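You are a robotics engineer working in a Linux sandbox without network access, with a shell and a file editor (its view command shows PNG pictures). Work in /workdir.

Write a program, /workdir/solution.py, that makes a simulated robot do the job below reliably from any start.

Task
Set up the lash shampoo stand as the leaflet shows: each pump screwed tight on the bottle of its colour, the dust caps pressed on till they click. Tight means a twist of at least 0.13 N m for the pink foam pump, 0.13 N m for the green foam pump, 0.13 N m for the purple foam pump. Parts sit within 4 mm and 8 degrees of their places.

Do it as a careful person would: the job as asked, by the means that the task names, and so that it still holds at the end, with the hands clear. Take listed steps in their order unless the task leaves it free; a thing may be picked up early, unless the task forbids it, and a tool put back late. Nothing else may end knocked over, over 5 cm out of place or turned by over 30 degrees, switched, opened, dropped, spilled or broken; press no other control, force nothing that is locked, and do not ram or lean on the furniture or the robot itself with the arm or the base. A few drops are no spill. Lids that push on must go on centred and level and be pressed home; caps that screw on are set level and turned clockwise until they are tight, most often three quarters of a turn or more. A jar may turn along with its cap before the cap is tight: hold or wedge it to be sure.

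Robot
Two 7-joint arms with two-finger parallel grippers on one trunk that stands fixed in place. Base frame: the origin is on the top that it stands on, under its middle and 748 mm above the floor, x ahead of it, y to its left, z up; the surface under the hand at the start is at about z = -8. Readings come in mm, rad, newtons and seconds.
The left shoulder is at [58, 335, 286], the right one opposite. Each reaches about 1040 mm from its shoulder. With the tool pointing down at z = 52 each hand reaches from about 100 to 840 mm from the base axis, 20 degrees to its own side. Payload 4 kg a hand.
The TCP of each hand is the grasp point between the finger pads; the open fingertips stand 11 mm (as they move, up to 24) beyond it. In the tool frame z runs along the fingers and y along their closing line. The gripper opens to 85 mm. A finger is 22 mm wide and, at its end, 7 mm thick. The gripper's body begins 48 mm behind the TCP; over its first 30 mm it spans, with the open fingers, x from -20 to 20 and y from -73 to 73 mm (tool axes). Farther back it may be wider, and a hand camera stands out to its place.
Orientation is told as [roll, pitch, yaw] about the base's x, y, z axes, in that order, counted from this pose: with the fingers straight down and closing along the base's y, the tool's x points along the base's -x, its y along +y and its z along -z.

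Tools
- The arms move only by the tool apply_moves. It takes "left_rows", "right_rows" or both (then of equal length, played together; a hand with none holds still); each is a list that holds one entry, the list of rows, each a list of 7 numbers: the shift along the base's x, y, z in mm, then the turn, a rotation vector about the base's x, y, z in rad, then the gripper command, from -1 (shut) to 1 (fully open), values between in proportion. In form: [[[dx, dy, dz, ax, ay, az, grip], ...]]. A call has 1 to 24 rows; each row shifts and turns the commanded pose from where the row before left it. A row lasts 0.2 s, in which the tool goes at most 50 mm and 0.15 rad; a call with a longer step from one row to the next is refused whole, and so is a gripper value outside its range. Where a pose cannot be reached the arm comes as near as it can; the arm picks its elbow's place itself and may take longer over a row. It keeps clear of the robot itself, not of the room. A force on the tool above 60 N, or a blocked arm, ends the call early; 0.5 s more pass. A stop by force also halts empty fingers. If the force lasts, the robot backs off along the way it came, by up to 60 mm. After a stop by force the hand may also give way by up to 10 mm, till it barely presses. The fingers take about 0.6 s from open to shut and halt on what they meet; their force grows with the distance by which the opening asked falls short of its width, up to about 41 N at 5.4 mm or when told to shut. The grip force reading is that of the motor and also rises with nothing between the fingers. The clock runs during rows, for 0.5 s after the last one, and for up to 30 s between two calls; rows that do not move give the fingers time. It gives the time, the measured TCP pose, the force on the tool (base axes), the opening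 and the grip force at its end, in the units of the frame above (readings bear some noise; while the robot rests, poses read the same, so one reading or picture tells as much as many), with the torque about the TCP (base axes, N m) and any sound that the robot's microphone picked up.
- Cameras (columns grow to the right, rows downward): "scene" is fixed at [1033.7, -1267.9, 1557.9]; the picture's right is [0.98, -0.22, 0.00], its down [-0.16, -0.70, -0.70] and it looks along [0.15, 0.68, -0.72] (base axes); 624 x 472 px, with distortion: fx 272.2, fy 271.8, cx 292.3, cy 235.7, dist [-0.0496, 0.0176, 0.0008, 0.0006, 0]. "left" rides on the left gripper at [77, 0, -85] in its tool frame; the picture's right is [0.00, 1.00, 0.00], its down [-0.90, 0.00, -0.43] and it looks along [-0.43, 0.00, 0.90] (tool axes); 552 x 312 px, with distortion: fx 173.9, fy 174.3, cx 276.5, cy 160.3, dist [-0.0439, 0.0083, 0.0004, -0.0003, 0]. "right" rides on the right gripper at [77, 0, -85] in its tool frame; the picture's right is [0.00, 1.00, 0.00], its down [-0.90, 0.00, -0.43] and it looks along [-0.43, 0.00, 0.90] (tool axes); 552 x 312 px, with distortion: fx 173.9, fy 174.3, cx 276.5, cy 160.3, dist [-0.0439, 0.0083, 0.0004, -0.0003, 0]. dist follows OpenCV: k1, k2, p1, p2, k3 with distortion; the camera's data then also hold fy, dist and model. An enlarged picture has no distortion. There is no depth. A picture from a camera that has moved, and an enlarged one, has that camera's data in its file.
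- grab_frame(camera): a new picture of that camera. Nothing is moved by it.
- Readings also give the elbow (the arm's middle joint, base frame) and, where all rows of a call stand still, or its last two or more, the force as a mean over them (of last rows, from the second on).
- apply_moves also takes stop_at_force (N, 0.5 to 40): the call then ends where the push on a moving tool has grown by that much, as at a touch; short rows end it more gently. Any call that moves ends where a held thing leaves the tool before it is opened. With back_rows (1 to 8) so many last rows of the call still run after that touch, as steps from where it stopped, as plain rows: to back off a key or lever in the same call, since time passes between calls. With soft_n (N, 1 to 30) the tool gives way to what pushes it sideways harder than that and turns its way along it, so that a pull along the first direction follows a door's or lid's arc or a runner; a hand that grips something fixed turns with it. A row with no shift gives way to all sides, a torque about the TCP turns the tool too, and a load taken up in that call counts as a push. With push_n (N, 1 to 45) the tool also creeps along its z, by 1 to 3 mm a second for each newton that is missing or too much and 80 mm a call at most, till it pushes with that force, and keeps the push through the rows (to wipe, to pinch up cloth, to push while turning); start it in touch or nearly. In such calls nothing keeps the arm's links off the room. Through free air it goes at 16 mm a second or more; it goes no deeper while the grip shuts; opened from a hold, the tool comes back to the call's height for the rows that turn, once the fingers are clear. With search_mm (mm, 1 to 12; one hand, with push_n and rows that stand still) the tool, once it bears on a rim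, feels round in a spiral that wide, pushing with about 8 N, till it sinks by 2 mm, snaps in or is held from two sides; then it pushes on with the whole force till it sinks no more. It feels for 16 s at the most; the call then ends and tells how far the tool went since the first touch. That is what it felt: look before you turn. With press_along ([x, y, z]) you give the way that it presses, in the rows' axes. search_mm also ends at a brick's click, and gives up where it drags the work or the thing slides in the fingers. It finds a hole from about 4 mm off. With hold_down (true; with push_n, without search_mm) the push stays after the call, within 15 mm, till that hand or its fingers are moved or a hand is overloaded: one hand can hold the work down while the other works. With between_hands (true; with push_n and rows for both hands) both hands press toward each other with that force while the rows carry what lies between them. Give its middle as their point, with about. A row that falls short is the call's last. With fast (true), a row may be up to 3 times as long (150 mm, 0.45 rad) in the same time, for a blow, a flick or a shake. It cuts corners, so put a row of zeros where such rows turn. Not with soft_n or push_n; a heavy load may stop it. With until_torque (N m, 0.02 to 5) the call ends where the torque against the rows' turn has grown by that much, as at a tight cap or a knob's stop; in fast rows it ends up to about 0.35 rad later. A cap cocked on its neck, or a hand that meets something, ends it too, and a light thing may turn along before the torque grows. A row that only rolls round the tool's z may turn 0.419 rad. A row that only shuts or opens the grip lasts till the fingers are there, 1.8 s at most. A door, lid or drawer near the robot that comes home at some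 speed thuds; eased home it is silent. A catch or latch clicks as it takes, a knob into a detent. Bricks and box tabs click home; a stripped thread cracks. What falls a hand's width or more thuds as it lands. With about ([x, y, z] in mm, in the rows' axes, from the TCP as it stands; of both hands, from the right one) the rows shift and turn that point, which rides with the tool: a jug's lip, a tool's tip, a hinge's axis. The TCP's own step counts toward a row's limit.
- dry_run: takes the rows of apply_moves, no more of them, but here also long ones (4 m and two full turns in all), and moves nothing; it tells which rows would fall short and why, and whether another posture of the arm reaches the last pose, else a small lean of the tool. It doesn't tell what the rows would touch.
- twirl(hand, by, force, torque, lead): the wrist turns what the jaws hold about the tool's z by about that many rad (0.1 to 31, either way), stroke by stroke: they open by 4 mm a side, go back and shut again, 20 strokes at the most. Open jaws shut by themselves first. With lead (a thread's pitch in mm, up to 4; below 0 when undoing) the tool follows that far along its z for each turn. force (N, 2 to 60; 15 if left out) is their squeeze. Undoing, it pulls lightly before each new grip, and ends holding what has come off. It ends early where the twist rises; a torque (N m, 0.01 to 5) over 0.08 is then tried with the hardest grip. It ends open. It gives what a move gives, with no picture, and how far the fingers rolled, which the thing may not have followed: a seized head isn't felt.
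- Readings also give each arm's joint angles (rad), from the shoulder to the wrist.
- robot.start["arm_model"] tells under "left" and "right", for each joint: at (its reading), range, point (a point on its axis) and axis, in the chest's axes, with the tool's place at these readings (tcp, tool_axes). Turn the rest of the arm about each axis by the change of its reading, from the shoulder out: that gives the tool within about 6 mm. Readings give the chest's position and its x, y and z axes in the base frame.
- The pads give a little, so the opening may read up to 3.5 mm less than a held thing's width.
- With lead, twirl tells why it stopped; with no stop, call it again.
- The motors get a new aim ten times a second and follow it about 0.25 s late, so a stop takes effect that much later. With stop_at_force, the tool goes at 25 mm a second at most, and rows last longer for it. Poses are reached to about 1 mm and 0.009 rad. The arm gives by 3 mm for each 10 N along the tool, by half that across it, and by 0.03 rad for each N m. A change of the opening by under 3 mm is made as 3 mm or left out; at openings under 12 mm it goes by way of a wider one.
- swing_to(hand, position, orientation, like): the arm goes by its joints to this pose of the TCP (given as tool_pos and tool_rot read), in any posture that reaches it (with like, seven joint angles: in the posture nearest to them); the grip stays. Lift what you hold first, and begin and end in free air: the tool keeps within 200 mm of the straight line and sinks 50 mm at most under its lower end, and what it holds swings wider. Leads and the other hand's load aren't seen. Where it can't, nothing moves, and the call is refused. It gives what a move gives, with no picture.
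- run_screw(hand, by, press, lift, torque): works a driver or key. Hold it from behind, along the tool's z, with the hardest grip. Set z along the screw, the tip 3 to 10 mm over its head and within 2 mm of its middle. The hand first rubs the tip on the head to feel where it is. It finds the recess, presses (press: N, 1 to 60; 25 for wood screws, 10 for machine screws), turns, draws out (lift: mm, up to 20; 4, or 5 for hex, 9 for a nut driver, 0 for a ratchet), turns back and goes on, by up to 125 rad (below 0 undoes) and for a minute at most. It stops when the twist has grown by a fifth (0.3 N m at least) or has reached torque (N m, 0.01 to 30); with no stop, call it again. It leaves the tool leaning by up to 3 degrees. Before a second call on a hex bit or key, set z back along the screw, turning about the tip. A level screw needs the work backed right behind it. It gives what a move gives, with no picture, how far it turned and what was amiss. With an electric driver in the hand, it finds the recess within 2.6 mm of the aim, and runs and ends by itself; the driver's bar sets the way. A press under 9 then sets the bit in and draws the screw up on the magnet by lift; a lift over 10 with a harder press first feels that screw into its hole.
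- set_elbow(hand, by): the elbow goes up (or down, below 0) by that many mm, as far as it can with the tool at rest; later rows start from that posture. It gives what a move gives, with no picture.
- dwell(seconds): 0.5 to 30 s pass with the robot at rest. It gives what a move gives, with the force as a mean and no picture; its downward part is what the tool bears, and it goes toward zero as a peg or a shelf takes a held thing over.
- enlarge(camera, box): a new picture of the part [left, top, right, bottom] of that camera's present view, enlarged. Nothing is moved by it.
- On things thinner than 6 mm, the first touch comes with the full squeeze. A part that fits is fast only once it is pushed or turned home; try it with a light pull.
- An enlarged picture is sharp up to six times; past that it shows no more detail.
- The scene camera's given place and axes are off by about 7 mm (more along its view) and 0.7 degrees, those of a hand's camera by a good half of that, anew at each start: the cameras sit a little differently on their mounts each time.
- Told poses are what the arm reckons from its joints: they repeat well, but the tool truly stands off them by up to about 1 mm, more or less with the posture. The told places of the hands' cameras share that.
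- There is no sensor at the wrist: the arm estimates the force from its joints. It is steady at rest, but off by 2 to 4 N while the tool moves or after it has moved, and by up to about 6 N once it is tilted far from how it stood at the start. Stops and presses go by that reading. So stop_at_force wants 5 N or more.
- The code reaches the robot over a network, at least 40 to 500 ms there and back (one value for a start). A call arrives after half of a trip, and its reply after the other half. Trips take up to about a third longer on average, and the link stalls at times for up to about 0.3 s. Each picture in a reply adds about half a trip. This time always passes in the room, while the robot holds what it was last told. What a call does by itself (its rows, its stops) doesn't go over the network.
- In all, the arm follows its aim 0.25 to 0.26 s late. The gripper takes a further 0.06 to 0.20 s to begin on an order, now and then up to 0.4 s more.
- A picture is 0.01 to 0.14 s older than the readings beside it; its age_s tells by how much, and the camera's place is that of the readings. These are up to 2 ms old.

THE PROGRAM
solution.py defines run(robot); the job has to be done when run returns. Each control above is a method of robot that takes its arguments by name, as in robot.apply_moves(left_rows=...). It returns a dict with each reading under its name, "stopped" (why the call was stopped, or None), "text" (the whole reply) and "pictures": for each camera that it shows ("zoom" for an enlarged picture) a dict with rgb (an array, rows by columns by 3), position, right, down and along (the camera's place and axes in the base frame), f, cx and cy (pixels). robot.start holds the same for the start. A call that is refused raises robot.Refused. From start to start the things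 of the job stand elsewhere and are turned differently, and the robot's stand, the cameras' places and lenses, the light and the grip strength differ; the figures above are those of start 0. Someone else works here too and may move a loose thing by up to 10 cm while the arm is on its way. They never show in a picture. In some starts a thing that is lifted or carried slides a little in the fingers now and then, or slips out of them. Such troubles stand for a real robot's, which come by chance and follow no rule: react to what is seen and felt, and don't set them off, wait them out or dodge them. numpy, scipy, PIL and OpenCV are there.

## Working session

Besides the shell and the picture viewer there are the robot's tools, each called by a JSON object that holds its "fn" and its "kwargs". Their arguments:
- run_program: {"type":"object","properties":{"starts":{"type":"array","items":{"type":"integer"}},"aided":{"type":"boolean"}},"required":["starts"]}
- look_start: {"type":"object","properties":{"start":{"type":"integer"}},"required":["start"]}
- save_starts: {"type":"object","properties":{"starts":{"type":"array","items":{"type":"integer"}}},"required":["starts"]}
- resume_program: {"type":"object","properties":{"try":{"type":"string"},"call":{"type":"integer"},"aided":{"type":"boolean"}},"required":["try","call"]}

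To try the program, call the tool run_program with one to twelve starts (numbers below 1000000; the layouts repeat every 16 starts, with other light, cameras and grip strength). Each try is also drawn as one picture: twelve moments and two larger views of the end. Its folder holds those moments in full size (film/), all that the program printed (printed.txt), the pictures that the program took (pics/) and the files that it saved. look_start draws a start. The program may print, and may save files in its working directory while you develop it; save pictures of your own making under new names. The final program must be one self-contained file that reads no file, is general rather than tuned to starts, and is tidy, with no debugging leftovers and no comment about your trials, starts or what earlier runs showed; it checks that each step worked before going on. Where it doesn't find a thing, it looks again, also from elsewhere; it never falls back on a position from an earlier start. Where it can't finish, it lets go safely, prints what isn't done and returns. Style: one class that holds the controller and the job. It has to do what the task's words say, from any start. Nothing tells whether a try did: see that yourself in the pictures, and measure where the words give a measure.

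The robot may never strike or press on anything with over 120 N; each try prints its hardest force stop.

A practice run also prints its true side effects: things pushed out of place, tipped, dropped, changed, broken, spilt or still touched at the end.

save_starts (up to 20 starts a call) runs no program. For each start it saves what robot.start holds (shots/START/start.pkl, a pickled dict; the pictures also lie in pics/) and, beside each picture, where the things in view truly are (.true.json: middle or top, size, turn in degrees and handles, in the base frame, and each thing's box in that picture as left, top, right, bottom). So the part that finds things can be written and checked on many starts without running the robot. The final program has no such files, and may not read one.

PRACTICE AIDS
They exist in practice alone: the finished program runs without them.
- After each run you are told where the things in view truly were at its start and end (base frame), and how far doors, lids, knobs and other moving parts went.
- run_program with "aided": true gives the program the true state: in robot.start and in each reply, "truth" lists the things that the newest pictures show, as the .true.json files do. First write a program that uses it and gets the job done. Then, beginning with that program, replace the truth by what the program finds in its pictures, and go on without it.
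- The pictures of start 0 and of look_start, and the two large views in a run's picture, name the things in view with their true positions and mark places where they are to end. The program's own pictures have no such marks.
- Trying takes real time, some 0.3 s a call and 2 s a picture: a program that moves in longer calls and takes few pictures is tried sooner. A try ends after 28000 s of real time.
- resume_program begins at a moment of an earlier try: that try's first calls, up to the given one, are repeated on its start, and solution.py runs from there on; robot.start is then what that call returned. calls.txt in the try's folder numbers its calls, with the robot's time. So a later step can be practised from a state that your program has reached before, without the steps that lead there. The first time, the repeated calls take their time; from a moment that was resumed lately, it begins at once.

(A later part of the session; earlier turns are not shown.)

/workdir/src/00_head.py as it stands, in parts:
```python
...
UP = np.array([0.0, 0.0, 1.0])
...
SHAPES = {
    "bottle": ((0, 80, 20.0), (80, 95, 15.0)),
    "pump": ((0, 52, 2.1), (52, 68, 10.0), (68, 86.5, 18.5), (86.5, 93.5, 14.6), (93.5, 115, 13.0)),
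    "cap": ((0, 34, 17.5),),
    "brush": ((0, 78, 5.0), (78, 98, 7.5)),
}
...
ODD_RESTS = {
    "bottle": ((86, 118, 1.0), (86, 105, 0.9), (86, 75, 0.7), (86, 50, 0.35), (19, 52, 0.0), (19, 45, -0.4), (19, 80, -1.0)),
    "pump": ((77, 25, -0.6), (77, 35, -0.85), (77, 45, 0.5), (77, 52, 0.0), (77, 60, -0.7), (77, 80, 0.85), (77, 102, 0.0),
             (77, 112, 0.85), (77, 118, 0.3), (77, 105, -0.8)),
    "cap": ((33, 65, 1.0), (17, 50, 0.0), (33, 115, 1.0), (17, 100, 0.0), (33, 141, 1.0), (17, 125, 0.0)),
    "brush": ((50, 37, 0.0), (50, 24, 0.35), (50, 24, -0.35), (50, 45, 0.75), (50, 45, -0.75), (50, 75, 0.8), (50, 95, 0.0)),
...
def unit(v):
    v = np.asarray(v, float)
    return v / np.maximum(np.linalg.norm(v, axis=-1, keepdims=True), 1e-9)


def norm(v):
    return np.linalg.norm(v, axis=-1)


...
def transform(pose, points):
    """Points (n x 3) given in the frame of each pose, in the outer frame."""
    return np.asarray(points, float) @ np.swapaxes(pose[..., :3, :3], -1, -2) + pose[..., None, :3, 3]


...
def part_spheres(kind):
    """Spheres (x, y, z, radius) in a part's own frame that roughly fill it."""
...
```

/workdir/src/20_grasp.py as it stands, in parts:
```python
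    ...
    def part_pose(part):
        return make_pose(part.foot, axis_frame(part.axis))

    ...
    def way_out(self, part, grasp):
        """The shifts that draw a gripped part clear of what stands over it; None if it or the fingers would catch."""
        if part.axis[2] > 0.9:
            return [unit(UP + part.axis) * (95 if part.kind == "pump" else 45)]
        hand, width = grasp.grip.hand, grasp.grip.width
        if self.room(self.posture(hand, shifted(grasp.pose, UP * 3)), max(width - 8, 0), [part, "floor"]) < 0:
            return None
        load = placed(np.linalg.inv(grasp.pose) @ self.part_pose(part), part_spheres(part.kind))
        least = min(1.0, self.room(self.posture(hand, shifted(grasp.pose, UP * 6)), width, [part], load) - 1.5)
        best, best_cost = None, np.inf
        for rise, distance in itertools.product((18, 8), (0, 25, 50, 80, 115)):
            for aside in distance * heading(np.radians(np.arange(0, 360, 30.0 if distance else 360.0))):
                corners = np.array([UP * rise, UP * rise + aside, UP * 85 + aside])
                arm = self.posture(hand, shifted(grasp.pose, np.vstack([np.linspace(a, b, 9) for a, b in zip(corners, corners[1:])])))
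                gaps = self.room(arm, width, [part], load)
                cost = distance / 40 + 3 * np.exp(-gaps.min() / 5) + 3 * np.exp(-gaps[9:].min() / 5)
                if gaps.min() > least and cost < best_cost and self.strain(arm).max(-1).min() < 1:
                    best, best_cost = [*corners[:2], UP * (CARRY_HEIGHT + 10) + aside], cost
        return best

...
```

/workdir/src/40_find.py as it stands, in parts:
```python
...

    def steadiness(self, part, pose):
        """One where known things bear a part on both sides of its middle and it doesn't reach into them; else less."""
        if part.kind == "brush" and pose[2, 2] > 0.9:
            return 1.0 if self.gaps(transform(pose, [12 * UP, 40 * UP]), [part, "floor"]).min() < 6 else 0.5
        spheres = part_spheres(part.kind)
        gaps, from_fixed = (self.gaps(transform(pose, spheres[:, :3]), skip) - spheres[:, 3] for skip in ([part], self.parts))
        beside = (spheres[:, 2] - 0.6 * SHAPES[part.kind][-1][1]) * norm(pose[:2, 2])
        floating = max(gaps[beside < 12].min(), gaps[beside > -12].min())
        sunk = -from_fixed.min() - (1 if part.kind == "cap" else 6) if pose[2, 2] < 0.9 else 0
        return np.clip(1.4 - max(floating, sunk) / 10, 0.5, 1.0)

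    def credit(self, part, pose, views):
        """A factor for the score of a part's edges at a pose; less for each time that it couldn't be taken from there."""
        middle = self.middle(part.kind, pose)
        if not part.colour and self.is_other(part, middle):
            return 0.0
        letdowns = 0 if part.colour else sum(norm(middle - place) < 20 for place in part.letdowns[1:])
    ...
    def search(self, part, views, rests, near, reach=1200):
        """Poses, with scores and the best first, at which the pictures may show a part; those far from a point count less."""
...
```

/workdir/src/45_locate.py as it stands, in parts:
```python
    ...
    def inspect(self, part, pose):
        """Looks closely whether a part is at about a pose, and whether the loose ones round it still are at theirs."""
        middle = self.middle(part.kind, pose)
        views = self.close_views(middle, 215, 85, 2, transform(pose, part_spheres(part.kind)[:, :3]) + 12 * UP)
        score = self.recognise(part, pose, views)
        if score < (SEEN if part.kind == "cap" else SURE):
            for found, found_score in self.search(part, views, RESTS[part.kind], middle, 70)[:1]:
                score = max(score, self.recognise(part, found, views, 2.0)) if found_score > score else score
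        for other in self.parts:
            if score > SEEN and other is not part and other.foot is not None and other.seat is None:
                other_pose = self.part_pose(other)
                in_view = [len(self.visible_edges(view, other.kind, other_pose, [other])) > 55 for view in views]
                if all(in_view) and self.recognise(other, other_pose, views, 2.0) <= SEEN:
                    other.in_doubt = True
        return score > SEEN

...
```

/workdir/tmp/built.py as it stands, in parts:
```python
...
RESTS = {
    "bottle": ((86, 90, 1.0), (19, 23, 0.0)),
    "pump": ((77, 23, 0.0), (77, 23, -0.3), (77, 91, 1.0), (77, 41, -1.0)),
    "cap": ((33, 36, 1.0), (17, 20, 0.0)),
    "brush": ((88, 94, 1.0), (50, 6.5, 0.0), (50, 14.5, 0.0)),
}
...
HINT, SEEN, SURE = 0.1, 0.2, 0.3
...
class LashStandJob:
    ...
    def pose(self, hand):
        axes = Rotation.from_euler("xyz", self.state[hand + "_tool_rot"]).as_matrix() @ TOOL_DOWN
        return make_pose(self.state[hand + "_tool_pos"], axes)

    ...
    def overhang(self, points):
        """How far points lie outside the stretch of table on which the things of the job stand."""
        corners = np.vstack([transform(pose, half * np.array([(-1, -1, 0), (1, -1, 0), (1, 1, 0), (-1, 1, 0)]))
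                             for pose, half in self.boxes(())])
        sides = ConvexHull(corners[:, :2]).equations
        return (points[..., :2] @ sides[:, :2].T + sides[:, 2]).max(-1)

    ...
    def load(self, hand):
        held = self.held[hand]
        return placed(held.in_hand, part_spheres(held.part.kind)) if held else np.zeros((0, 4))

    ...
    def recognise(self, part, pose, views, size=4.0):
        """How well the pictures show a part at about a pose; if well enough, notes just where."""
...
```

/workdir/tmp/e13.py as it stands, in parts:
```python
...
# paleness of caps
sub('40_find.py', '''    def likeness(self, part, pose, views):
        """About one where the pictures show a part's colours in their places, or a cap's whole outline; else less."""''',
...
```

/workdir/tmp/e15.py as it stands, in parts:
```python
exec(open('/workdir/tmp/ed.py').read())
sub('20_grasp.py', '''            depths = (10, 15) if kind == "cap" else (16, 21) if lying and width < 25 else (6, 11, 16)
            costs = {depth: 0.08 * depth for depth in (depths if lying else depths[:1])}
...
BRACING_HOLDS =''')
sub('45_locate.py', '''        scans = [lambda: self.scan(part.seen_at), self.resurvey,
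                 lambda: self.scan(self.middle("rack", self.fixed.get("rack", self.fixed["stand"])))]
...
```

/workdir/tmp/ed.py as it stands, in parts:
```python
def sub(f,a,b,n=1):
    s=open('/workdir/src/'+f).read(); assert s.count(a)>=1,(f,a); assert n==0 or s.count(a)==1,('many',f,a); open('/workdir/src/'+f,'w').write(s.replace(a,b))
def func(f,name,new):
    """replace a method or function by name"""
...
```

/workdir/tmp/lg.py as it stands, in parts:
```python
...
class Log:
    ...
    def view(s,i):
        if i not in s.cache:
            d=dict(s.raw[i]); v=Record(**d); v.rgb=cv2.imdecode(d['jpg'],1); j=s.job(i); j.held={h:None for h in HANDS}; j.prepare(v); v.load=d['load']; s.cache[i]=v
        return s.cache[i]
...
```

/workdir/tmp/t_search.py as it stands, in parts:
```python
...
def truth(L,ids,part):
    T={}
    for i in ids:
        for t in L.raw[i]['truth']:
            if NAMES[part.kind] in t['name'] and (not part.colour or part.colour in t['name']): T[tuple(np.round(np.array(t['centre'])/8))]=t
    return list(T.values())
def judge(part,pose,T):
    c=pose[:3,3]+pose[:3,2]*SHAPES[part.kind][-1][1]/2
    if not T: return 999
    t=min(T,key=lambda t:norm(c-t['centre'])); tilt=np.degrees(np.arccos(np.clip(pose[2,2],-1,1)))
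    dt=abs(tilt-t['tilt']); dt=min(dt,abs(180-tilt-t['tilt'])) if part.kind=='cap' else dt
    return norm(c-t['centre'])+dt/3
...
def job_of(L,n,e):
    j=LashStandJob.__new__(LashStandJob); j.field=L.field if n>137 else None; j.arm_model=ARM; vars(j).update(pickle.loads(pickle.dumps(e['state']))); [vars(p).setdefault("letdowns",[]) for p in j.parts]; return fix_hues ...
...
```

View /workdir/tmp/m.png

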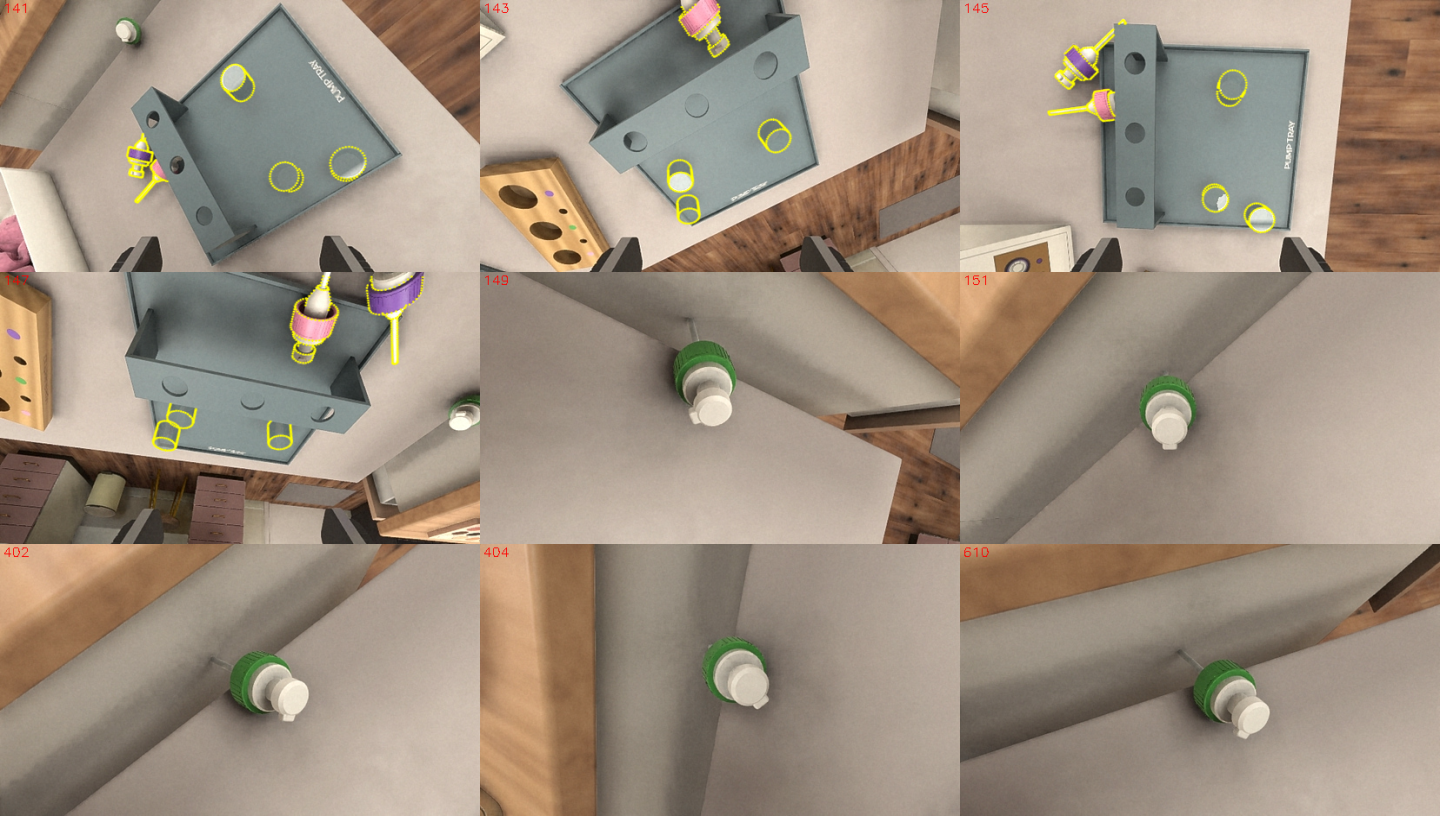

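```bash
cd /workdir; sed -n 1,135p src/00_head.py; grep -n "def " src/10_motion.py src/38_depth.py; sed -n '/def overhang/,/^$/p;/def gaps/,/^$/p;/def floor_under/,/^$/p' src/*.py
```

```text
"""Sets up the lash shampoo stand in the leaflet's order: bottles, pumps, dust caps, brushes.

Lengths are in mm, angles in rad. Poses are 4 x 4 matrices in the base frame. Every loose part
is a body of revolution, given by its foot point and its axis; a "station" is a distance from
the foot along that axis.
"""
import contextlib
import functools
import itertools
import re
from types import SimpleNamespace as Record

import cv2
import numpy as np
from scipy import ndimage
from scipy.optimize import least_squares
from scipy.sparse import coo_matrix, csgraph
from scipy.spatial import ConvexHull, KDTree
from scipy.spatial.distance import cdist
from scipy.spatial.transform import Rotation

HANDS = ("left", "right")
SIDES, OTHER = {"left": 1, "right": -1}, {"left": "right", "right": "left"}
COLOURS = ("pink", "green", "purple")
UP = np.array([0.0, 0.0, 1.0])
TOOL_DOWN = np.diag([-1.0, 1.0, -1.0])
UPPER_ARM, FOREARM, WRIST_TO_TCP, ELBOW_OUT = 420.8, 314.3, 309.5, 0.45
# The robot's mast and the bases of its arms as upright cylinders: x, y, top, radius.
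BODY = ((0.0, 0.0, 700.0, 65.0), (60.0, 330.0, 380.0, 75.0), (60.0, -330.0, 380.0, 75.0))

# A hand camera in its tool frame (right, down, along, place), and a line of sight that clears the fingers.
CAMERA_MOUNT = np.array([[0, -0.9027, -0.4303, 77], [1, 0, 0, 0], [0, -0.4303, 0.9027, -85], [0, 0, 0, 1.0]])
SIGHT_LINE = np.array([-0.2, 0.0, 0.98])
PICTURE_SIZE, CONTRAST_UNIT = (552, 312), 10000
# The survey goes on at a height above all that stands on the table; its stops are x, y and an outward lean.
SAFE_HEIGHT = 340.0
SURVEY_STOPS = {
    "left": ((330, 300, 0), (440, 480, 0), (480, 340, 0), (600, 480, 0.2), (740, 400, 0.35), (620, 290, 0.2),
             (720, 180, 0.35), (520, 160, 0)),
    "right": ((230, -390, 0), (250, -250, 0), (400, -380, 0), (400, -190, -0.1), (560, -240, 0.1), (660, -110, 0.3),
              (480, -60, 0), (330, -70, 0)),
}

# Maps of the table top cover these x and y.
MAP_CELL = 2.0
MAP_X, MAP_Y = np.arange(40, 1120, MAP_CELL), np.arange(-560, 860, MAP_CELL)

# The stand, in a frame on the middle of its top.
STAND_SIZE = np.array([210.0, 90.0, 32.0])
POCKETS = ((-68.0, 12.0), (0.0, 12.0), (68.0, 12.0))
DOTS = ((-68.0, -26.0), (0.0, -26.0), (68.0, -26.0))
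BRUSH_HOLES = ((-34.0, -28.0), (34.0, -28.0))
POCKET_RADIUS, DOT_RADIUS, BRUSH_HOLE_RADIUS, POCKET_DEPTH = 20.7, 5.0, 5.3, 24.5

# The trays, in a frame on the table under their middle.
TRAY_SIZE, TRAY_FLOOR, TRAY_RIM = np.array([250.0, 280.0]), 6.0, 12.0
RACK_SIZE, RACK_Y, RACK_HOLES, RACK_HOLE_RADIUS = np.array([220.0, 44.0, 82.0]), 70.0, (-72.0, 0.0, 72.0), 11.5
SOCKETS, SOCKET_RADII, SOCKET_HEIGHT = ((-40.0, 60.0), (40.0, 60.0)), (6.2, 10.0), 30.0

# The leaflet's board, in a frame under the middle of its lower edge.
LEAFLET_SIZE, LEAFLET_SLOPE = np.array([420.0, 297.0, 8.0]), np.radians(63)

# Each kind of part as a stack of cylinders: first station, last station, radius.
SHAPES = {
    "bottle": ((0, 80, 20.0), (80, 95, 15.0)),
    "pump": ((0, 52, 2.1), (52, 68, 10.0), (68, 86.5, 18.5), (86.5, 93.5, 14.6), (93.5, 115, 13.0)),
    "cap": ((0, 34, 17.5),),
    "brush": ((0, 78, 5.0), (78, 98, 7.5)),
}
# The same more finely, for the cameras: station, radius, and whether that circle shows as a line.
PROFILES = {
    "bottle": ((0, 18, 0), (2, 19.8, 0), (37, 20.1, 1), (67, 20.1, 1), (75.3, 19.8, 0), (79, 18.3, 0), (81, 14.3, 0),
               (95, 14.7, 0), (95, 11.8, 1)),
    "pump": ((0, 2.2, 1), (53, 2.3, 0), (53, 4.3, 1), (62.5, 10, 0), (68.5, 10, 0), (68.5, 18.5, 1), (85, 18.7, 0),
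             (86, 17.9, 0), (86, 14.8, 1), (92.2, 14.7, 0), (93, 13.6, 0), (93, 7, 0), (104.7, 7, 0),
             (104.7, 10.3, 1), (113.8, 10.4, 0)),
    "cap": ((0, 17.3, 1), (33.2, 17.1, 1)),
    "brush": ((0, 3.2, 0), (1.5, 3.9, 0), (36, 4.2, 0), (58, 4.8, 1), (75.7, 5.2, 1), (88.7, 7.6, 0), (94, 7, 0), (98, 3.2, 0)),
}
# How each kind may rest: the station by which it is spotted, its height over the table, the axis's upward part.
RESTS = {
    "bottle": ((86, 90, 1.0), (19, 23, 0.0)),
    "pump": ((77, 23, 0.0), (77, 23, -0.3), (77, 91, 1.0), (77, 41, -1.0)),
    "cap": ((33, 36, 1.0), (17, 20, 0.0)),
    "brush": ((88, 94, 1.0), (50, 6.5, 0.0), (50, 14.5, 0.0)),
}
# The same for a part that has fallen onto other things or leans on them.
ODD_RESTS = {
    "bottle": ((86, 118, 1.0), (86, 105, 0.9), (86, 75, 0.7), (86, 50, 0.35), (19, 52, 0.0), (19, 45, -0.4), (19, 80, -1.0)),
    "pump": ((77, 25, -0.6), (77, 35, -0.85), (77, 45, 0.5), (77, 52, 0.0), (77, 60, -0.7), (77, 80, 0.85), (77, 102, 0.0),
             (77, 112, 0.85), (77, 118, 0.3), (77, 105, -0.8)),
    "cap": ((33, 65, 1.0), (17, 50, 0.0), (33, 115, 1.0), (17, 100, 0.0), (33, 141, 1.0), (17, 125, 0.0)),
    "brush": ((50, 37, 0.0), (50, 24, 0.35), (50, 24, -0.35), (50, 45, 0.75), (50, 45, -0.75), (50, 75, 0.8), (50, 95, 0.0)),
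}
# How each kind may be set down: the axis's upward part, and the reluctance to do so.
SET_DOWNS = {
    "bottle": ((1.0, 0), (0.0, 0), (0.3, 6), (-0.3, 6), (-1.0, 6)),
    "pump": ((0.0, 0), (-0.3, 1), (0.3, 3), (0.6, 9), (-0.6, 9)),
    "cap": ((1.0, 0), (0.0, 0), (-1.0, 0), (0.3, 4), (-0.3, 4)),
    "brush": ((0.0, 0), (0.3, 1), (-0.3, 1), (0.6, 4), (-0.6, 4)),
}
# The rough hue of each colour; the dots on the stand tell it more exactly.
HUES, FERRULE_HUE = {"pink": 0.3, "green": -2.25, "purple": 1.0}, -1.25
# Where the pads may take each kind: station, width there, reluctance. Only the first serves to fit it.
HOLDS = {
    "bottle": ((62.0, 40.0, 0.0), (40.0, 40.0, 0.5), (94.0, 30.0, 3.0), (15.0, 40.0, 2.0)),
    "pump": ((77.5, 37.0, 0.0), (109.0, 20.5, 3.5), (38.0, 4.5, 3.5), (15.0, 4.5, 4.5)),
    "cap": ((21.0, 35.0, 0.0), (13.0, 35.0, 0.5)),
    "brush": ((54.0, 10.5, 0.0), (38.0, 9.0, 1.0), (15.0, 8.0, 2.0), (86.0, 15.0, 3.0)),
}
# How much wider than a part the jaws come round it: as a rule, and where there is no room for that.
PLAY, LEAST_PLAY = 11.0, 5.0
BRACING_HOLDS = ((45.0, 40.0, 0.0), (55.0, 40.0, 0.0), (64.0, 40.0, 0.0))
CAP_FLIP = np.array([[1, 0, 0, 0], [0, -1, 0, 0], [0, 0, -1, 33.2], [0, 0, 0, 1]])
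SQUEEZE = {"bottle": 10.0, "pump": 10.0, "cap": 4.5, "brush": 10.0}
# Each kind's seat: the height of its foot over the stand's top, and the way down to it from where it first enters.
SEAT_HEIGHT = {"bottle": -24.5, "pump": -8.5, "cap": 74.0, "brush": -24.0}
SEAT_WAY = {"bottle": 24.5, "pump": 79.0, "cap": 29.0, "brush": 24.0}
# In feeling for a seat: the length of a step, and how much farther the search goes one way than the other.
FEELING = {"bottle": (1.5, 2.0), "pump": (2.5, 2.0), "cap": (2.2, 1.5), "brush": (2.0, 3.5)}
# The gap that is kept from things on the way, and how far each kind may slide down in the fingers.
MARGIN, SAG = 14.0, {"bottle": 24.0, "pump": 0.0, "cap": 0.0, "brush": 10.0}
CARRY_HEIGHT, PUSH_LENGTHS = 40.0, (20.0, 40.0)
# A pump is turned by its shoulder while the fingertips bear on its collar and keep it level. The other hand
# holds the bottle; where it can't, a harder push jams the bottle in its pocket.
THREAD_TRAVEL, THREAD_TURNS, COLLAR_TOP, SHOULDER_WIDTH = 4.5, 1.5, 86.5, 29.2
TIGHT_TWIST, SCREW_PUSH, JAM_PUSH, CAP_PUSH = 0.13, 15.0, 45.0, 45.0
# Scores of a fit from which a thing may be there, is taken to be there, and needs no second thought.
HINT, SEEN, SURE = 0.1, 0.2, 0.3
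ATTEMPTS = 9


class Trouble(Exception):
    """A step did not work out."""

src/10_motion.py:3:    def call(self, control, **arguments):
src/10_motion.py:9:    def pose(self, hand):
src/10_motion.py:13:    def angles(self, hand):
src/10_motion.py:16:    def rows(self, hand, steps):
src/10_motion.py:20:    def play(self, hand, steps, **options):
src/10_motion.py:31:    def check_grip(self, hand):
src/10_motion.py:38:    def name(part):
src/10_motion.py:41:    def set_jaws(self, hand, opening):
src/10_motion.py:46:    def move(self, hand, goal, stride=40.0, **options):
src/10_motion.py:50:    def lower(self, hand, goal, force=6.0):
src/10_motion.py:62:    def settle(self, hand, goal):
src/10_motion.py:72:    def shoulder(self, hand):
src/10_motion.py:75:    def links(self, hand, angles):
src/10_motion.py:88:    def posture(self, hand, poses):
src/10_motion.py:109:    def solve(self, hand, pose, angles):
src/10_motion.py:123:    def strain(posture):
src/10_motion.py:129:    def boxes(self, skip):
src/10_motion.py:133:    def overhang(self, points):
src/10_motion.py:140:    def gaps(self, points, skip=()):
src/10_motion.py:170:    def floor_under(self, points):
src/10_motion.py:176:    def cover(arm, opening, load=None):
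src/10_motion.py:188:    def room(self, arm, opening, skip=(), load=None):
src/10_motion.py:193:    def load(self, hand):
src/10_motion.py:199:    def within_reach(self, hand, pose):
src/10_motion.py:206:    def clearance(self, hand, arm):
src/10_motion.py:215:    def stops_between(self, hand, first, last):
src/10_motion.py:222:    def hazard(self, hand, poses):
src/10_motion.py:228:    def low_ways(self, hand, joints, shortfall):
src/10_motion.py:247:    def high_ways(self, hand, joints):
src/10_motion.py:255:    def route(self, hand, goal, then):
src/10_motion.py:265:        def shortfall(gaps, places):
src/10_motion.py:284:    def can_follow(self, hand, poses):
src/10_motion.py:289:    def go(self, hand, goal, then=()):
src/10_motion.py:304:    def park(self, hand):
src/10_motion.py:314:    def travel(self, hand, goal, then=(), opening=None):
src/10_motion.py:325:    def effort(self, hand, poses):
src/38_depth.py:3:    def depth_view(self, pair):
src/38_depth.py:23:    def obstacle_points(self, pairs):
src/38_depth.py:44:    def map_obstacles(self, points):
    def overhang(self, points):
        """How far points lie outside the stretch of table on which the things of the job stand."""
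        corners = np.vstack([transform(pose, half * np.array([(-1, -1, 0), (1, -1, 0), (1, 1, 0), (-1, 1, 0)]))
                             for pose, half in self.boxes(())])
        sides = ConvexHull(corners[:, :2]).equations
        return (points[..., :2] @ sides[:, :2].T + sides[:, 2]).max(-1)

    def gaps(self, points, skip=()):
        """Distance from points to the nearest thing in the room but for the parts, or named things, to skip."""
        flat = points.reshape(-1, 3)
        if len(flat) == 0:
            return points[..., 0]
        gap = flat[:, 2] - (-np.inf if "floor" in skip else self.table)
        for x, y, top, radius in BODY:
            gap = np.minimum(gap, np.maximum(np.hypot(flat[:, 0] - x, flat[:, 1] - y) - radius, flat[:, 2] - top))
        if self.field is not None:
            cells = np.rint((flat - self.field.origin) / self.field.cell).astype(int)
            inside = np.all((cells >= 0) & (cells < self.field.distance.shape), axis=1)
            gap[inside] = np.minimum(gap[inside], self.field.distance[tuple(cells[inside].T)])
        low = np.flatnonzero(flat[:, 2] < self.table + 380)
        near, near_gap = flat[low], gap[low]
        for pose, half in self.boxes(skip):
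            outside = np.abs((near - pose[:3, 3]) @ pose[:3, :3]) - half
            near_gap = np.minimum(near_gap, norm(np.maximum(outside, 0)) + np.minimum(outside.max(1), 0))
        for part in self.parts:
            if part.foot is None or any(part is other for other in skip):
                continue
            close = np.flatnonzero(norm(near - part.foot) < 210)
            station = (near[close] - part.foot) @ part.axis
            radial = norm(near[close] - part.foot - np.outer(station, part.axis))
            for first, last, radius in SHAPES[part.kind]:
                a, b = np.maximum(first - station, station - last), radial - radius
                distance = np.hypot(np.maximum(a, 0), np.maximum(b, 0)) + np.minimum(np.maximum(a, b), 0)
                near_gap[close] = np.minimum(near_gap[close], distance)
        gap[low] = near_gap
        return gap.reshape(points.shape[:-1])

    def floor_under(self, points):
        """The points of the table, or of a tray on it, under these ones."""
        points = points * (1, 1, 0) + UP * self.table
        return points + np.multiply.outer(self.gaps(points + 3 * UP, self.parts) < 0, TRAY_FLOOR * UP)
```

```bash
cd /workdir; cat tmp/t_search.py; echo ------; cat tmp/t_rec.py; echo -----; cat tmp/ed.py; echo ----; cat src/38_depth.py; python3 tmp/final_err.py 046; grep -E "Setback" runs/046_start153/log.txt
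```

```text
exec(open('/workdir/tmp/lg.py').read())
NAMES=dict(bottle='foamer bottle', pump='foam pump', cap='dust cap', brush='cleansing brush')
def truth(L,ids,part):
    T={}
    for i in ids:
        for t in L.raw[i]['truth']:
            if NAMES[part.kind] in t['name'] and (not part.colour or part.colour in t['name']): T[tuple(np.round(np.array(t['centre'])/8))]=t
    return list(T.values())
def judge(part,pose,T):
    c=pose[:3,3]+pose[:3,2]*SHAPES[part.kind][-1][1]/2
    if not T: return 999
    t=min(T,key=lambda t:norm(c-t['centre'])); tilt=np.degrees(np.arccos(np.clip(pose[2,2],-1,1)))
    dt=abs(tilt-t['tilt']); dt=min(dt,abs(180-tilt-t['tilt'])) if part.kind=='cap' else dt
    return norm(c-t['centre'])+dt/3
def fix_hues(L,j):
    if not getattr(j,'hues',None):
        if not hasattr(L,'hues'):
            k=L.job(0,'search'); n=min(e[1] for e in L.ev if e[0]=='search'); ids=[i for i in L.raw if i<=n][-10:]
            k.read_dots([L.view(i) for i in ids]); L.hues=k.hues
        j.hues=L.hues
    return j
def job_of(L,n,e):
    j=LashStandJob.__new__(LashStandJob); j.field=L.field if n>137 else None; j.arm_model=ARM; vars(j).update(pickle.loads(pickle.dumps(e['state']))); [vars(p).setdefault("letdowns",[]) for p in j.parts]; return fix_hues(L,j)
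if __name__=='__main__':
  for run in sys.argv[1:]:
    L=Log(run)
    for tag,n,e in L.ev:
        if tag!='search' or n<137 and os.environ.get('LATE'): continue
        j=job_of(L,n,e)
        part=j.parts[e['part']]
        if os.environ.get('KIND',part.kind)!=part.kind or (e['rests']==ODD_RESTS[part.kind] and not os.environ.get('ODD')): continue
        views=[L.view(i) for i in e['views']]; t=time.time(); r=j.search(part,views,e['rests'],e.get('near',part.seen_at),e.get('reach',1200)); T=truth(L,e['views'],part)
        print(run,n,j.name(part),len(views),len(e['rests']),f'{time.time()-t:.1f}s',' '.join(f'{s:.2f}/{judge(part,p,T):.0f}' for p,s in r[:5]),flush=True)
        if len(L.cache)>80: L.cache={}
------
src=open('/workdir/tmp/t_search.py').read(); exec(src[:src.index('if __name__')])
for run in sys.argv[1:]:
    L=Log(run); c=0
    for tag,n,e in L.ev:
        if tag!='recognise': continue
        if os.environ.get('KIND') and e['state']['parts'][e['part']].kind not in os.environ['KIND']: continue
        j=job_of(L,n,e); part=j.parts[e['part']]
        views=[L.view(i) for i in e['views']]; got=[]
        cr=j.credit; j.credit=lambda part,pose,views: got.append((pose,j.likeness(part,pose,views),j.steadiness(part,pose))) or cr(part,pose,views)
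        s=j.recognise(part,e['pose'],views,e['size']); pose,l,st=got[0]; err=judge(part,pose,truth(L,e['views'],part)); c+=1
        if (err<8 and (l*st<0.9 or s<0.27)) or (err>8 and s>0.15): print(run,n,j.name(part),e['size'],f's {s:.2f} like {l:.2f} steady {st:.2f} err {err:.0f} z {pose[2,2]:.2f} h {pose[2,3]-j.table:.0f} seat {part.seat is not None}',flush=True)
        if len(L.cache)>40: L.cache={}
    print(run,c)
-----
def sub(f,a,b,n=1):
    s=open('/workdir/src/'+f).read(); assert s.count(a)>=1,(f,a); assert n==0 or s.count(a)==1,('many',f,a); open('/workdir/src/'+f,'w').write(s.replace(a,b))
def func(f,name,new):
    """replace a method or function by name"""
    import re
    s=open('/workdir/src/'+f).read()
    m=re.search(r'^( *)(@[\w.]+\n *)?def '+name+r'\(',s,re.M); assert m,name
    ind=m.group(1); body=s.index('\n',m.end())
    e=re.search(r'\n\n+(?= {0,%d}[^ \n])|\n*\Z'%len(ind),s[body:])
    open('/workdir/src/'+f,'w').write(s[:m.start()]+new.strip('\n')+s[body+e.start():] if new else s[:m.start()]+s[body+e.end():])
----
    # ------------------------------------------------------------------ obstacles

    def depth_view(self, pair):
        """Depths along the view, where there is enough to see, from two pictures side by side."""
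        first, second = (self.camera_pose(view) for view in pair)
        right = unit(second[:3, 3] - first[:3, 3])
        down = unit(np.cross(first[:3, 2], right))
        axes = np.stack([right, down, np.cross(right, down)], 1)
        view = Record(**vars(pair[0]))
        view.told = make_pose(first[:3, 3], axes) @ np.linalg.inv(self.camera_error[view.hand])
        rays = self.rays(view, np.dstack(np.meshgrid(np.arange(-64.0, 552), np.arange(312.0))))
        pixels = [self.project(each, pose[:3, 3] + rays) for each, pose in zip(pair, (first, second))]
        images = [sample(cv2.GaussianBlur(each.rgb, (0, 0), 0.7), where) for each, where in zip(pair, pixels)]
        matcher = cv2.StereoSGBM_create(0, 64, 5, P1=150, P2=1500, disp12MaxDiff=1, preFilterCap=31, uniquenessRatio=15,
                                        speckleWindowSize=60, speckleRange=1, mode=cv2.STEREO_SGBM_MODE_HH)
        shift = matcher.compute(*images)[:, 64:] / 16
        edges = squared_edges(sample(view.edges, pixels[0][:, 64:]))
        usable = (shift > 4) & (norm(edges) - edges[..., 0] > 2 * (4 * view.noise) ** 2)
        usable &= cv2.erode(sample(view.clear, pixels[0][:, 64:]), np.ones((7, 7))) > 0.9
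        view.depth = np.where(usable, view.f * norm(second[:3, 3] - first[:3, 3]) / np.maximum(shift, 1), 0).astype(np.float32)
        return view

    def obstacle_points(self, pairs):
        """Points above the table on which two places of the camera agree."""
        views = [self.depth_view(pair) for pair in pairs]
        clouds = []
        for view in views:
            rows, columns = np.nonzero(view.depth)
            local = np.column_stack([(np.stack([columns, rows], 1) - view.centre) / view.f, np.ones(len(rows))])
            clouds.append(transform(self.camera_pose(view), local * view.depth[rows, columns, None]))
        points = np.vstack(clouds)
        points = points[(points[:, 2] > self.table + 35) & (points[:, 2] < SAFE_HEIGHT - 30) & (norm(points[:, :2]) < 1300)]
        agree, deny = np.zeros(len(points)), np.zeros(len(points))
        for view in views:
            columns, rows = np.rint(np.clip(self.project(view, points), -1, 600)).astype(int).T
            seen = np.flatnonzero((columns >= 0) & (columns < 552) & (rows >= 0) & (rows < 312))
            depth = (points[seen] - view.told[:3, 3]) @ view.told[:3, 2]
            found = view.depth[rows[seen], columns[seen]]
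            miss = (found - depth) / (6 + (depth / 130) ** 2)
            agree[seen] += (found > 0) & (np.abs(miss) < 1)
            deny[seen] += miss > 3
        return points[(agree >= 2) & (agree > 2 * deny)]

    def map_obstacles(self, points):
        """Makes a field of distances to what stands high on the table and has no shape of its own here."""
        self.field = None
        points = points[(points[:, 2] > self.table + 55) & (self.gaps(points) > 28)]
        for name, size in (("stand", STAND_SIZE[:2] + 40), ("pump tray", TRAY_SIZE), ("bottle tray", TRAY_SIZE)):
            if name in self.fixed:
                points = points[(np.abs(transform(np.linalg.inv(self.fixed[name]), points)[:, :2]) > size / 2).any(1)]
        origin, cell, shape = np.array([-100.0, -800.0, self.table]), 8.0, (170, 230)
        cells = np.rint((points - origin) / cell).astype(int)
        cells = cells[((cells[:, :2] >= 0) & (cells[:, :2] < shape)).all(1)]
        heights, counts = np.zeros(shape), np.zeros(shape)
        np.maximum.at(heights, tuple(cells[:, :2].T), cells[:, 2] + 1)
        np.add.at(counts, tuple(cells[:, :2].T), 1)
        heights = ndimage.grey_closing(heights * (ndimage.uniform_filter(counts, 3) > 0.7), 9)
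        distance = ndimage.distance_transform_edt(np.arange(52) >= heights[..., None], cell) - cell / 2
        if heights.any():
            self.field = Record(origin=origin, cell=cell, distance=distance.astype(np.float32))

046_start151 stand [0. 0.] {'bottle': [1.8, 0.0, 40.0], 'brush': [1.3, 0.0, 41.0], 'pump': [1.8, 0.0, 62.0], 'cap': [1.8, 0.0, 107.0]}
046_start152 stand [0. 1.] {'bottle': [1.8, 0.0, 39.0], 'brush': [0.4, 0.0, 41.0], 'pump': [1.8, 0.0, 61.0], 'cap': [1.8, 0.0, 106.0]}
046_start153 stand [1. 1.] {'bottle': [1.8, 0.0, 39.0], 'brush': [1.2, 0.0, 41.0], 'pump': [1.8, 0.0, 61.0], 'cap': [1.8, 0.0, 106.0]}
046_start154 stand [ 1. -1.] {'bottle': [2.1, 0.0, 39.0], 'brush': [0.3, 0.0, 41.0], 'pump': [2.1, 0.0, 61.0], 'cap': [2.1, 0.0, 107.0]}
046_start155 stand [ 1. -1.] {'bottle': [1.5, 0.0, 39.0], 'brush': [1.3, 0.0, 41.0], 'pump': [1.5, 0.0, 61.0], 'cap': [1.5, 0.0, 107.0]}
046_start156 stand [ 0. -1.] {'bottle': [1.4, 0.0, 39.0], 'brush': [379.4, 0.0, 39.0], 'pump': [574.5, 46.0, 61.0], 'cap': [353.8, 0.0, 7.0]}
046_start157 stand [-1. -2.] {'bottle': [2.0, 0.0, 40.0], 'brush': [1.5, 1.0, 41.0], 'pump': [2.0, 0.0, 62.0], 'cap': [2.0, 0.0, 107.0]}
046_start158 stand [1. 0.] {'bottle': [1.1, 0.0, 40.0], 'brush': [1.5, 1.0, 41.0], 'pump': [1.1, 0.0, 61.0], 'cap': [1.1, 0.0, 107.0]}
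046_start159 stand [ 2. -1.] {'bottle': [1.9, 0.0, 39.0], 'brush': [1.4, 0.0, 41.0], 'pump': [1.9, 0.0, 61.0], 'cap': [1.9, 0.0, 107.0]}
046_start160 stand [-2. -1.] {'bottle': [1.8, 0.0, 39.0], 'brush': [1.3, 0.0, 41.0], 'pump': [1.8, 0.0, 61.0], 'cap': [1.8, 0.0, 107.0]}
046_start161 stand [1. 0.] {'bottle': [1.9, 0.0, 39.0], 'brush': [0.7, 0.0, 41.0], 'pump': [1.9, 0.0, 61.0], 'cap': [1.9, 0.0, 107.0]}
046_start162 stand [1. 0.] {'bottle': [1.6, 0.0, 39.0], 'brush': [0.6, 0.0, 41.0], 'pump': [1.6, 0.0, 61.0], 'cap': [1.6, 0.0, 107.0]}
Setback: the cap slipped out of the fingers.
Setback: the cap is no longer where it was.
```

```bash
cd /workdir; cat > tmp/e16.py <<'EOF'
exec(open('/workdir/tmp/ed.py').read())
sub('00_head.py','# The same for a part that has fallen onto other things or leans on them.','# The same for a part that has fallen onto other things, leans on them or hangs over the table\'s edge.')
sub('00_head.py','(77, 112, 0.85), (77, 118, 0.3), (77, 105, -0.8)),','(77, 112, 0.85), (77, 118, 0.3), (77, 105, -0.8), (77, 20, 0.4), (77, 19, 0.7), (77, 14, 0.92)),')
func('40_find.py','steadiness','''
    def steadiness(self, part, pose):
        """One where known things bear a part on both sides of its middle and it doesn't reach into them; else less.
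        Away from the things of the job the table may end, so there a pump's tube may hang below its top."""
        if part.kind == "brush" and pose[2, 2] > 0.9:
            return 1.0 if self.gaps(transform(pose, [12 * UP, 40 * UP]), [part, "floor"]).min() < 6 else 0.5
        spheres = part_spheres(part.kind)
        centres = transform(pose, spheres[:, :3])
        gaps, from_fixed = (self.gaps(centres, skip) - spheres[:, 3] for skip in ([part], self.parts))
        if part.kind == "pump":
            from_fixed[(spheres[:, 2] < SHAPES["pump"][2][0]) & (self.overhang(centres) > 0)] = 0
        beside = (spheres[:, 2] - 0.6 * SHAPES[part.kind][-1][1]) * norm(pose[:2, 2])
        floating = max(gaps[beside < 12].min(), gaps[beside > -12].min())
        sunk = -from_fixed.min() - (1 if part.kind == "cap" else 6) if pose[2, 2] < 0.9 else 0
        return np.clip(1.4 - max(floating, sunk) / 10, 0.5, 1.0)
''')
sub('20_grasp.py','''        if part.axis[2] > 0.9:
            return [unit(UP''','''        if part.axis[2] > 0.9 or part.foot[2] < self.table - 15:
            return [unit(UP''')
EOF
python3 tmp/e16.py; ./mk.sh; cat tmp/data.py | head -20; cat > tmp/t156.py <<'EOF'
src=open('/workdir/tmp/t_search.py').read(); exec(src[:src.index('if __name__')])
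L=Log('046_start156')
for tag,n,e in L.ev:
    if tag!='search' or n<140 or n>520: continue
    j=job_of(L,n,e); part=j.parts[e['part']]
    if part.colour!='green' or part.kind!='pump' or len(e['rests'])>4: continue
    views=[L.view(i) for i in e['views']]; t=time.time(); r=j.search(part,views,ODD_RESTS['pump'],e['near'],e['reach']); T=truth(L,e['views'],part)
    print(n,len(views),f'{time.time()-t:.1f}s',' '.join(f'{s:.2f}/{judge(part,p,T):.0f}' for p,s in r[:5]),flush=True)
    if len(views)==2 and r and judge(part,r[0][0],T)<15:
        print(j.recognise(part,r[0][0],views,2.0), judge(part,j.part_pose(part),T) if part.foot is not None else None)
EOF
python3 tmp/t156.py
```

```text
2180 ../solution.py
import sys,json,pickle,time,glob,os
sys.path.insert(0,'/workdir')
FILES=[f for f in sorted(os.listdir('/workdir/src')) if f[0].isdigit()]
open('/workdir/tmp/built.py','w').write(''.join(open('/workdir/src/'+f).read() for f in FILES))
exec(compile(open('/workdir/tmp/built.py').read(),'/workdir/tmp/built.py','exec'))
exec('class LashStandJob(LashStandJob):\n'+open('/workdir/src/dev_truth.py').read())
from mont import mont
np.set_printoptions(precision=2,suppress=True,linewidth=200)
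def load(path):
    D=pickle.load(open(path if path.endswith('.pkl') else f'/workdir/runs/{path}/data.pkl','rb'))
    for v in D['wide']+D['close']+D['stand']+[v for p in D['parts'] for v in p[3]]: v.rgb=cv2.imdecode(v.rgb,1); job(D).prepare(v)
    return D
bgr=lambda v:np.ascontiguousarray(v.rgb[...,::-1])

RUNS=['026_start0']+[f'027_start{i}' for i in range(17,29)]
def job(D):
    return LashStandJob(Record(start=dict(D['start'],pictures={},arm_model=ARM)))
def draw(j,v,kind,pose,skip=(),im=None,z=1):
    im=cv2.resize(bgr(v),None,fx=z,fy=z,interpolation=cv2.INTER_CUBIC) if im is None else im
    e=j.visible_edges(v,kind,pose,skip)
147 4 11.4s 0.11/38 0.10/7 0.08/18 0.05/92 0.05/64
151 2 7.4s 0.31/1 0.11/30 0.08/70 0.08/87 0.06/25
0.37451728583889765 0.6729662728923029
292 4 11.1s 0.13/4 0.08/575 0.06/561 0.05/547 0.04/38
296 2 1.7s 0.11/624 0.09/617 0.03/655
397 32 23.5s 0.15/0 0.07/36 0.06/9 0.05/699 0.05/664
404 2 7.1s 0.40/1 0.09/23 0.07/68 0.07/32 0.07/82
0.40091698251875113 0.5465343361510565
413 4 10.9s 0.12/8 0.05/590 0.05/583 0.04/528 0.04/79
417 2 1.8s 0.09/615 0.09/631 0.04/633
425 4 10.7s 0.14/685 0.10/696 0.09/26 0.08/610 0.06/600
429 2 2.4s 0.14/639 0.13/631 0.09/645 0.08/661 0.06/665
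433 2 1.8s 0.08/615 0.07/614 0.06/626 0.05/655
439 2 2.7s 0.08/620 0.06/613 0.03/690 0.03/654 0.02/671
443 2 1.5s 0.12/601 0.10/618 0.09/627
452 4 13.4s 0.09/707 0.08/57 0.08/63 0.08/37 0.06/718
456 2 2.6s 0.07/730 0.06/708 0.05/707 0.04/738 0.03/692
462 2 0.9s 0.03/572
466 2 0.5s 
479 4 2.5s 0.05/692 0.03/739 0.02/782 0.02/767 0.01/748
483 2 3.0s 0.11/685 0.08/743 0.05/708 0.04/710 0.04/696
494 4 5.2s 0.08/18 0.07/47 0.04/34 0.03/88 0.03/111
501 2 7.4s 0.30/2 0.10/82 0.10/29 0.06/70 0.05/29
0.3940179073066571 0.45450035641871983
```

```bash
cd /workdir; cat > tmp/e17.py <<'EOF'
exec(open('/workdir/tmp/ed.py').read())
sub('45_locate.py','''        if score < (SEEN if part.kind == "cap" else SURE):
            for found, found_score in self.search(part, views, RESTS[part.kind], middle, 70)[:1]:
                score = max(score, self.recognise(part, found, views, 2.0)) if found_score > score else score
''','''        for rests, enough in ((RESTS, SEEN if part.kind == "cap" else SURE), (ODD_RESTS, SEEN))[:2 if part.colour else 1]:
            if score < enough:
                for found, found_score in self.search(part, views, rests[part.kind], middle, 70)[:1]:
                    score = max(score, self.recognise(part, found, views, 2.0)) if found_score > score else score
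''')
EOF
python3 tmp/e17.py; ./mk.sh
```

```text
2181 ../solution.py
```

{"fn": "run_program", "kwargs": {"starts": [156], "aided": true}}

```text
start 156: the program ran to its end; ended at 1547 s after 1048 calls; force stops 0; side effects: none; picture: runs/047_start156/film.png
truly, at the start (base frame, mm): foamer stand middle [518.0, -36.0, 11.0], turned 103.0 degrees; pink foamer bottle middle [349.0, -198.0, 48.0], turned 159.0 degrees; green foamer bottle middle [291.0, -375.0, 48.0], turned 66.0 degrees; purple foamer bottle middle [366.0, -333.0, 48.0], turned 25.0 degrees; cleansing brush middle [219.0, -244.0, 50.0], turned 45.0 degrees; cleansing brush middle [275.0, -187.0, 50.0], turned 45.0 degrees; pink foam pump middle [687.0, 276.0, 19.0], turned -133.0 degrees; clear dust cap middle [699.0, 71.0, 18.0], turned -175.0 degrees; green foam pump middle [947.0, 376.0, 1.0], turned 166.0 degrees; clear dust cap middle [717.0, 4.0, 18.0], turned 127.0 degrees; purple foam pump middle [743.0, 319.0, 13.0], turned 170.0 degrees; clear dust cap middle [823.0, 149.0, 18.0], turned 4.0 degrees; lash shampoo stand leaflet middle [299.0, 147.0, 127.0], turned 40.0 degrees; bottle tray middle [290.0, -258.0, 10.0], turned 45.0 degrees; pump tray middle [745.0, 137.0, 36.0], turned 38.0 degrees
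truly, at the end (base frame, mm): foamer stand middle [519.0, -37.0, 11.0], turned 103.0 degrees; pink foamer bottle middle [523.0, -106.0, 50.0], turned 165.0 degrees; green foamer bottle middle [508.0, -39.0, 50.0], turned 60.0 degrees; purple foamer bottle middle [493.0, 26.0, 50.0], turned -4.0 degrees; cleansing brush middle [539.0, 2.0, 52.0], turned 40.0 degrees; cleansing brush middle [554.0, -63.0, 52.0], turned 51.0 degrees; pink foam pump middle [523.0, -106.0, 72.0], turned 8.0 degrees; clear dust cap middle [523.0, -106.0, 118.0], turned 160.0 degrees; green foam pump middle [508.0, -39.0, 72.0], turned 9.0 degrees; clear dust cap middle [508.0, -39.0, 118.0], turned 177.0 degrees; purple foam pump middle [493.0, 26.0, 72.0], turned -117.0 degrees; clear dust cap middle [493.0, 26.0, 118.0], turned 0.0 degrees; pink staff t-shirt middle [483.0, 599.0, 43.0], its own corners (two of the hem, then the upper outer ends) [[548.0, 532.0, 3.0], [461.0, 596.0, 1.0], [634.0, 618.0, 12.0], [480.0, 508.0, 1.0]], the middle of its top edge [438.0, 705.0, 5.0], 12% lying open; linen tub middle [495.0, 620.0, 37.0], turned 39.0 degrees; bottle tray middle [290.0, -258.0, 10.0], turned 45.0 degrees
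truly, parts that move: blonde brow powder case lid turns from 0 (shut) to 105 (open) degrees: -0 at the start, -0 to -0 on the way, -0 at the end; nude eye palette lid turns from 0 (shut) to 105 (open) degrees: 94.3 at the start, 94.3 to 94.3 on the way, 94.3 at the end; rose blush compact lid turns from 0 (shut) to 105 (open) degrees: 17.7 at the start, 17.7 to 17.7 on the way, 17.7 at the end
The stand is set up. setbacks 0 MB 512
```

{"fn": "save_starts", "kwargs": {"starts": [1000,1001,1002,1003,1004,1005,1006,1007,1008,1009,1010,1011,1012,1013,1014,1015,1020,1036,1052,1068]}}

```text
shots/1000: start.pkl, pics/000_scene.true.json, pics/000_right.true.json, pics/000_left.true.json
shots/1001: start.pkl, pics/000_scene.true.json, pics/000_right.true.json, pics/000_left.true.json
shots/1002: start.pkl, pics/000_scene.true.json, pics/000_right.true.json, pics/000_left.true.json
shots/1003: start.pkl, pics/000_scene.true.json, pics/000_right.true.json, pics/000_left.true.json
shots/1004: start.pkl, pics/000_scene.true.json, pics/000_right.true.json, pics/000_left.true.json
shots/1005: start.pkl, pics/000_scene.true.json, pics/000_right.true.json, pics/000_left.true.json
shots/1006: start.pkl, pics/000_scene.true.json, pics/000_right.true.json, pics/000_left.true.json
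shots/1007: start.pkl, pics/000_scene.true.json, pics/000_right.true.json, pics/000_left.true.json
shots/1008: start.pkl, pics/000_scene.true.json, pics/000_right.true.json, pics/000_left.true.json
shots/1009: start.pkl, pics/000_scene.true.json, pics/000_right.true.json, pics/000_left.true.json
shots/1010: start.pkl, pics/000_scene.true.json, pics/000_right.true.json, pics/000_left.true.json
shots/1011: start.pkl, pics/000_scene.true.json, pics/000_right.true.json, pics/000_left.true.json
shots/1012: start.pkl, pics/000_scene.true.json, pics/000_right.true.json, pics/000_left.true.json
shots/1013: start.pkl, pics/000_scene.true.json, pics/000_right.true.json, pics/000_left.true.json
shots/1014: start.pkl, pics/000_scene.true.json, pics/000_right.true.json, pics/000_left.true.json
shots/1015: start.pkl, pics/000_scene.true.json, pics/000_right.true.json, pics/000_left.true.json
shots/1020: start.pkl, pics/000_scene.true.json, pics/000_right.true.json, pics/000_left.true.json
shots/1036: start.pkl, pics/000_scene.true.json, pics/000_right.true.json, pics/000_left.true.json
start 1052: the simulator could not run this start; take another
shots/1068: start.pkl, pics/000_scene.true.json, pics/000_right.true.json, pics/000_left.true.json
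```

```bash
cd /workdir; cat > tmp/odd.py <<'EOF'
import json,glob,sys,os,numpy as np
n=0;miss=0
for d in sorted(glob.glob('/workdir/shots/*'),key=lambda d:int(d.split('/')[-1])):
    s=int(d.split('/')[-1])
    if s<int(sys.argv[1]): continue
    T={}
    for f in glob.glob(d+'/pics/*.true.json'):
        J=json.load(open(f)); J=J if isinstance(J,list) else J.get('things',J)
        for t in J:
            if 'centre' in t: T[t['name'],tuple(t['centre'])]=t
    T=list(T.values()); st=[t for t in T if t['name']=='foamer stand']
    if not st: continue
    z0=st[0]['centre'][2]-16; n+=1
    tray=[t for t in T if t['name']=='pump tray']
    P=[t for t in T if 'foam pump' in t['name']]; C=[t for t in T if 'dust cap' in t['name']]
    out=[]
    if len(P)<3: out.append(f'{len(P)} pumps')
    for t in P:
        h=t['centre'][2]-z0; far=np.linalg.norm(np.subtract(t['centre'],tray[0]['centre'])[:2]) if tray else 0
        if not(84<t['tilt']<116 and 14<h<38) or far>290: out.append(f"{t['name'][:5]} {t['centre']} h{h:.0f} tilt {t['tilt']} far {far:.0f}")
    for t in C+[t for t in T if 'foamer bottle' in t['name'] or 'cleansing' in t['name']]:
        if t['tilt']>6: out.append(f"{t['name']} {t['centre']} h{t['centre'][2]-z0:.0f} tilt {t['tilt']}")
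    if out: print(s,s%16,'; '.join(out))
print(n)
EOF
python3 tmp/odd.py 0
```

```text
42
```

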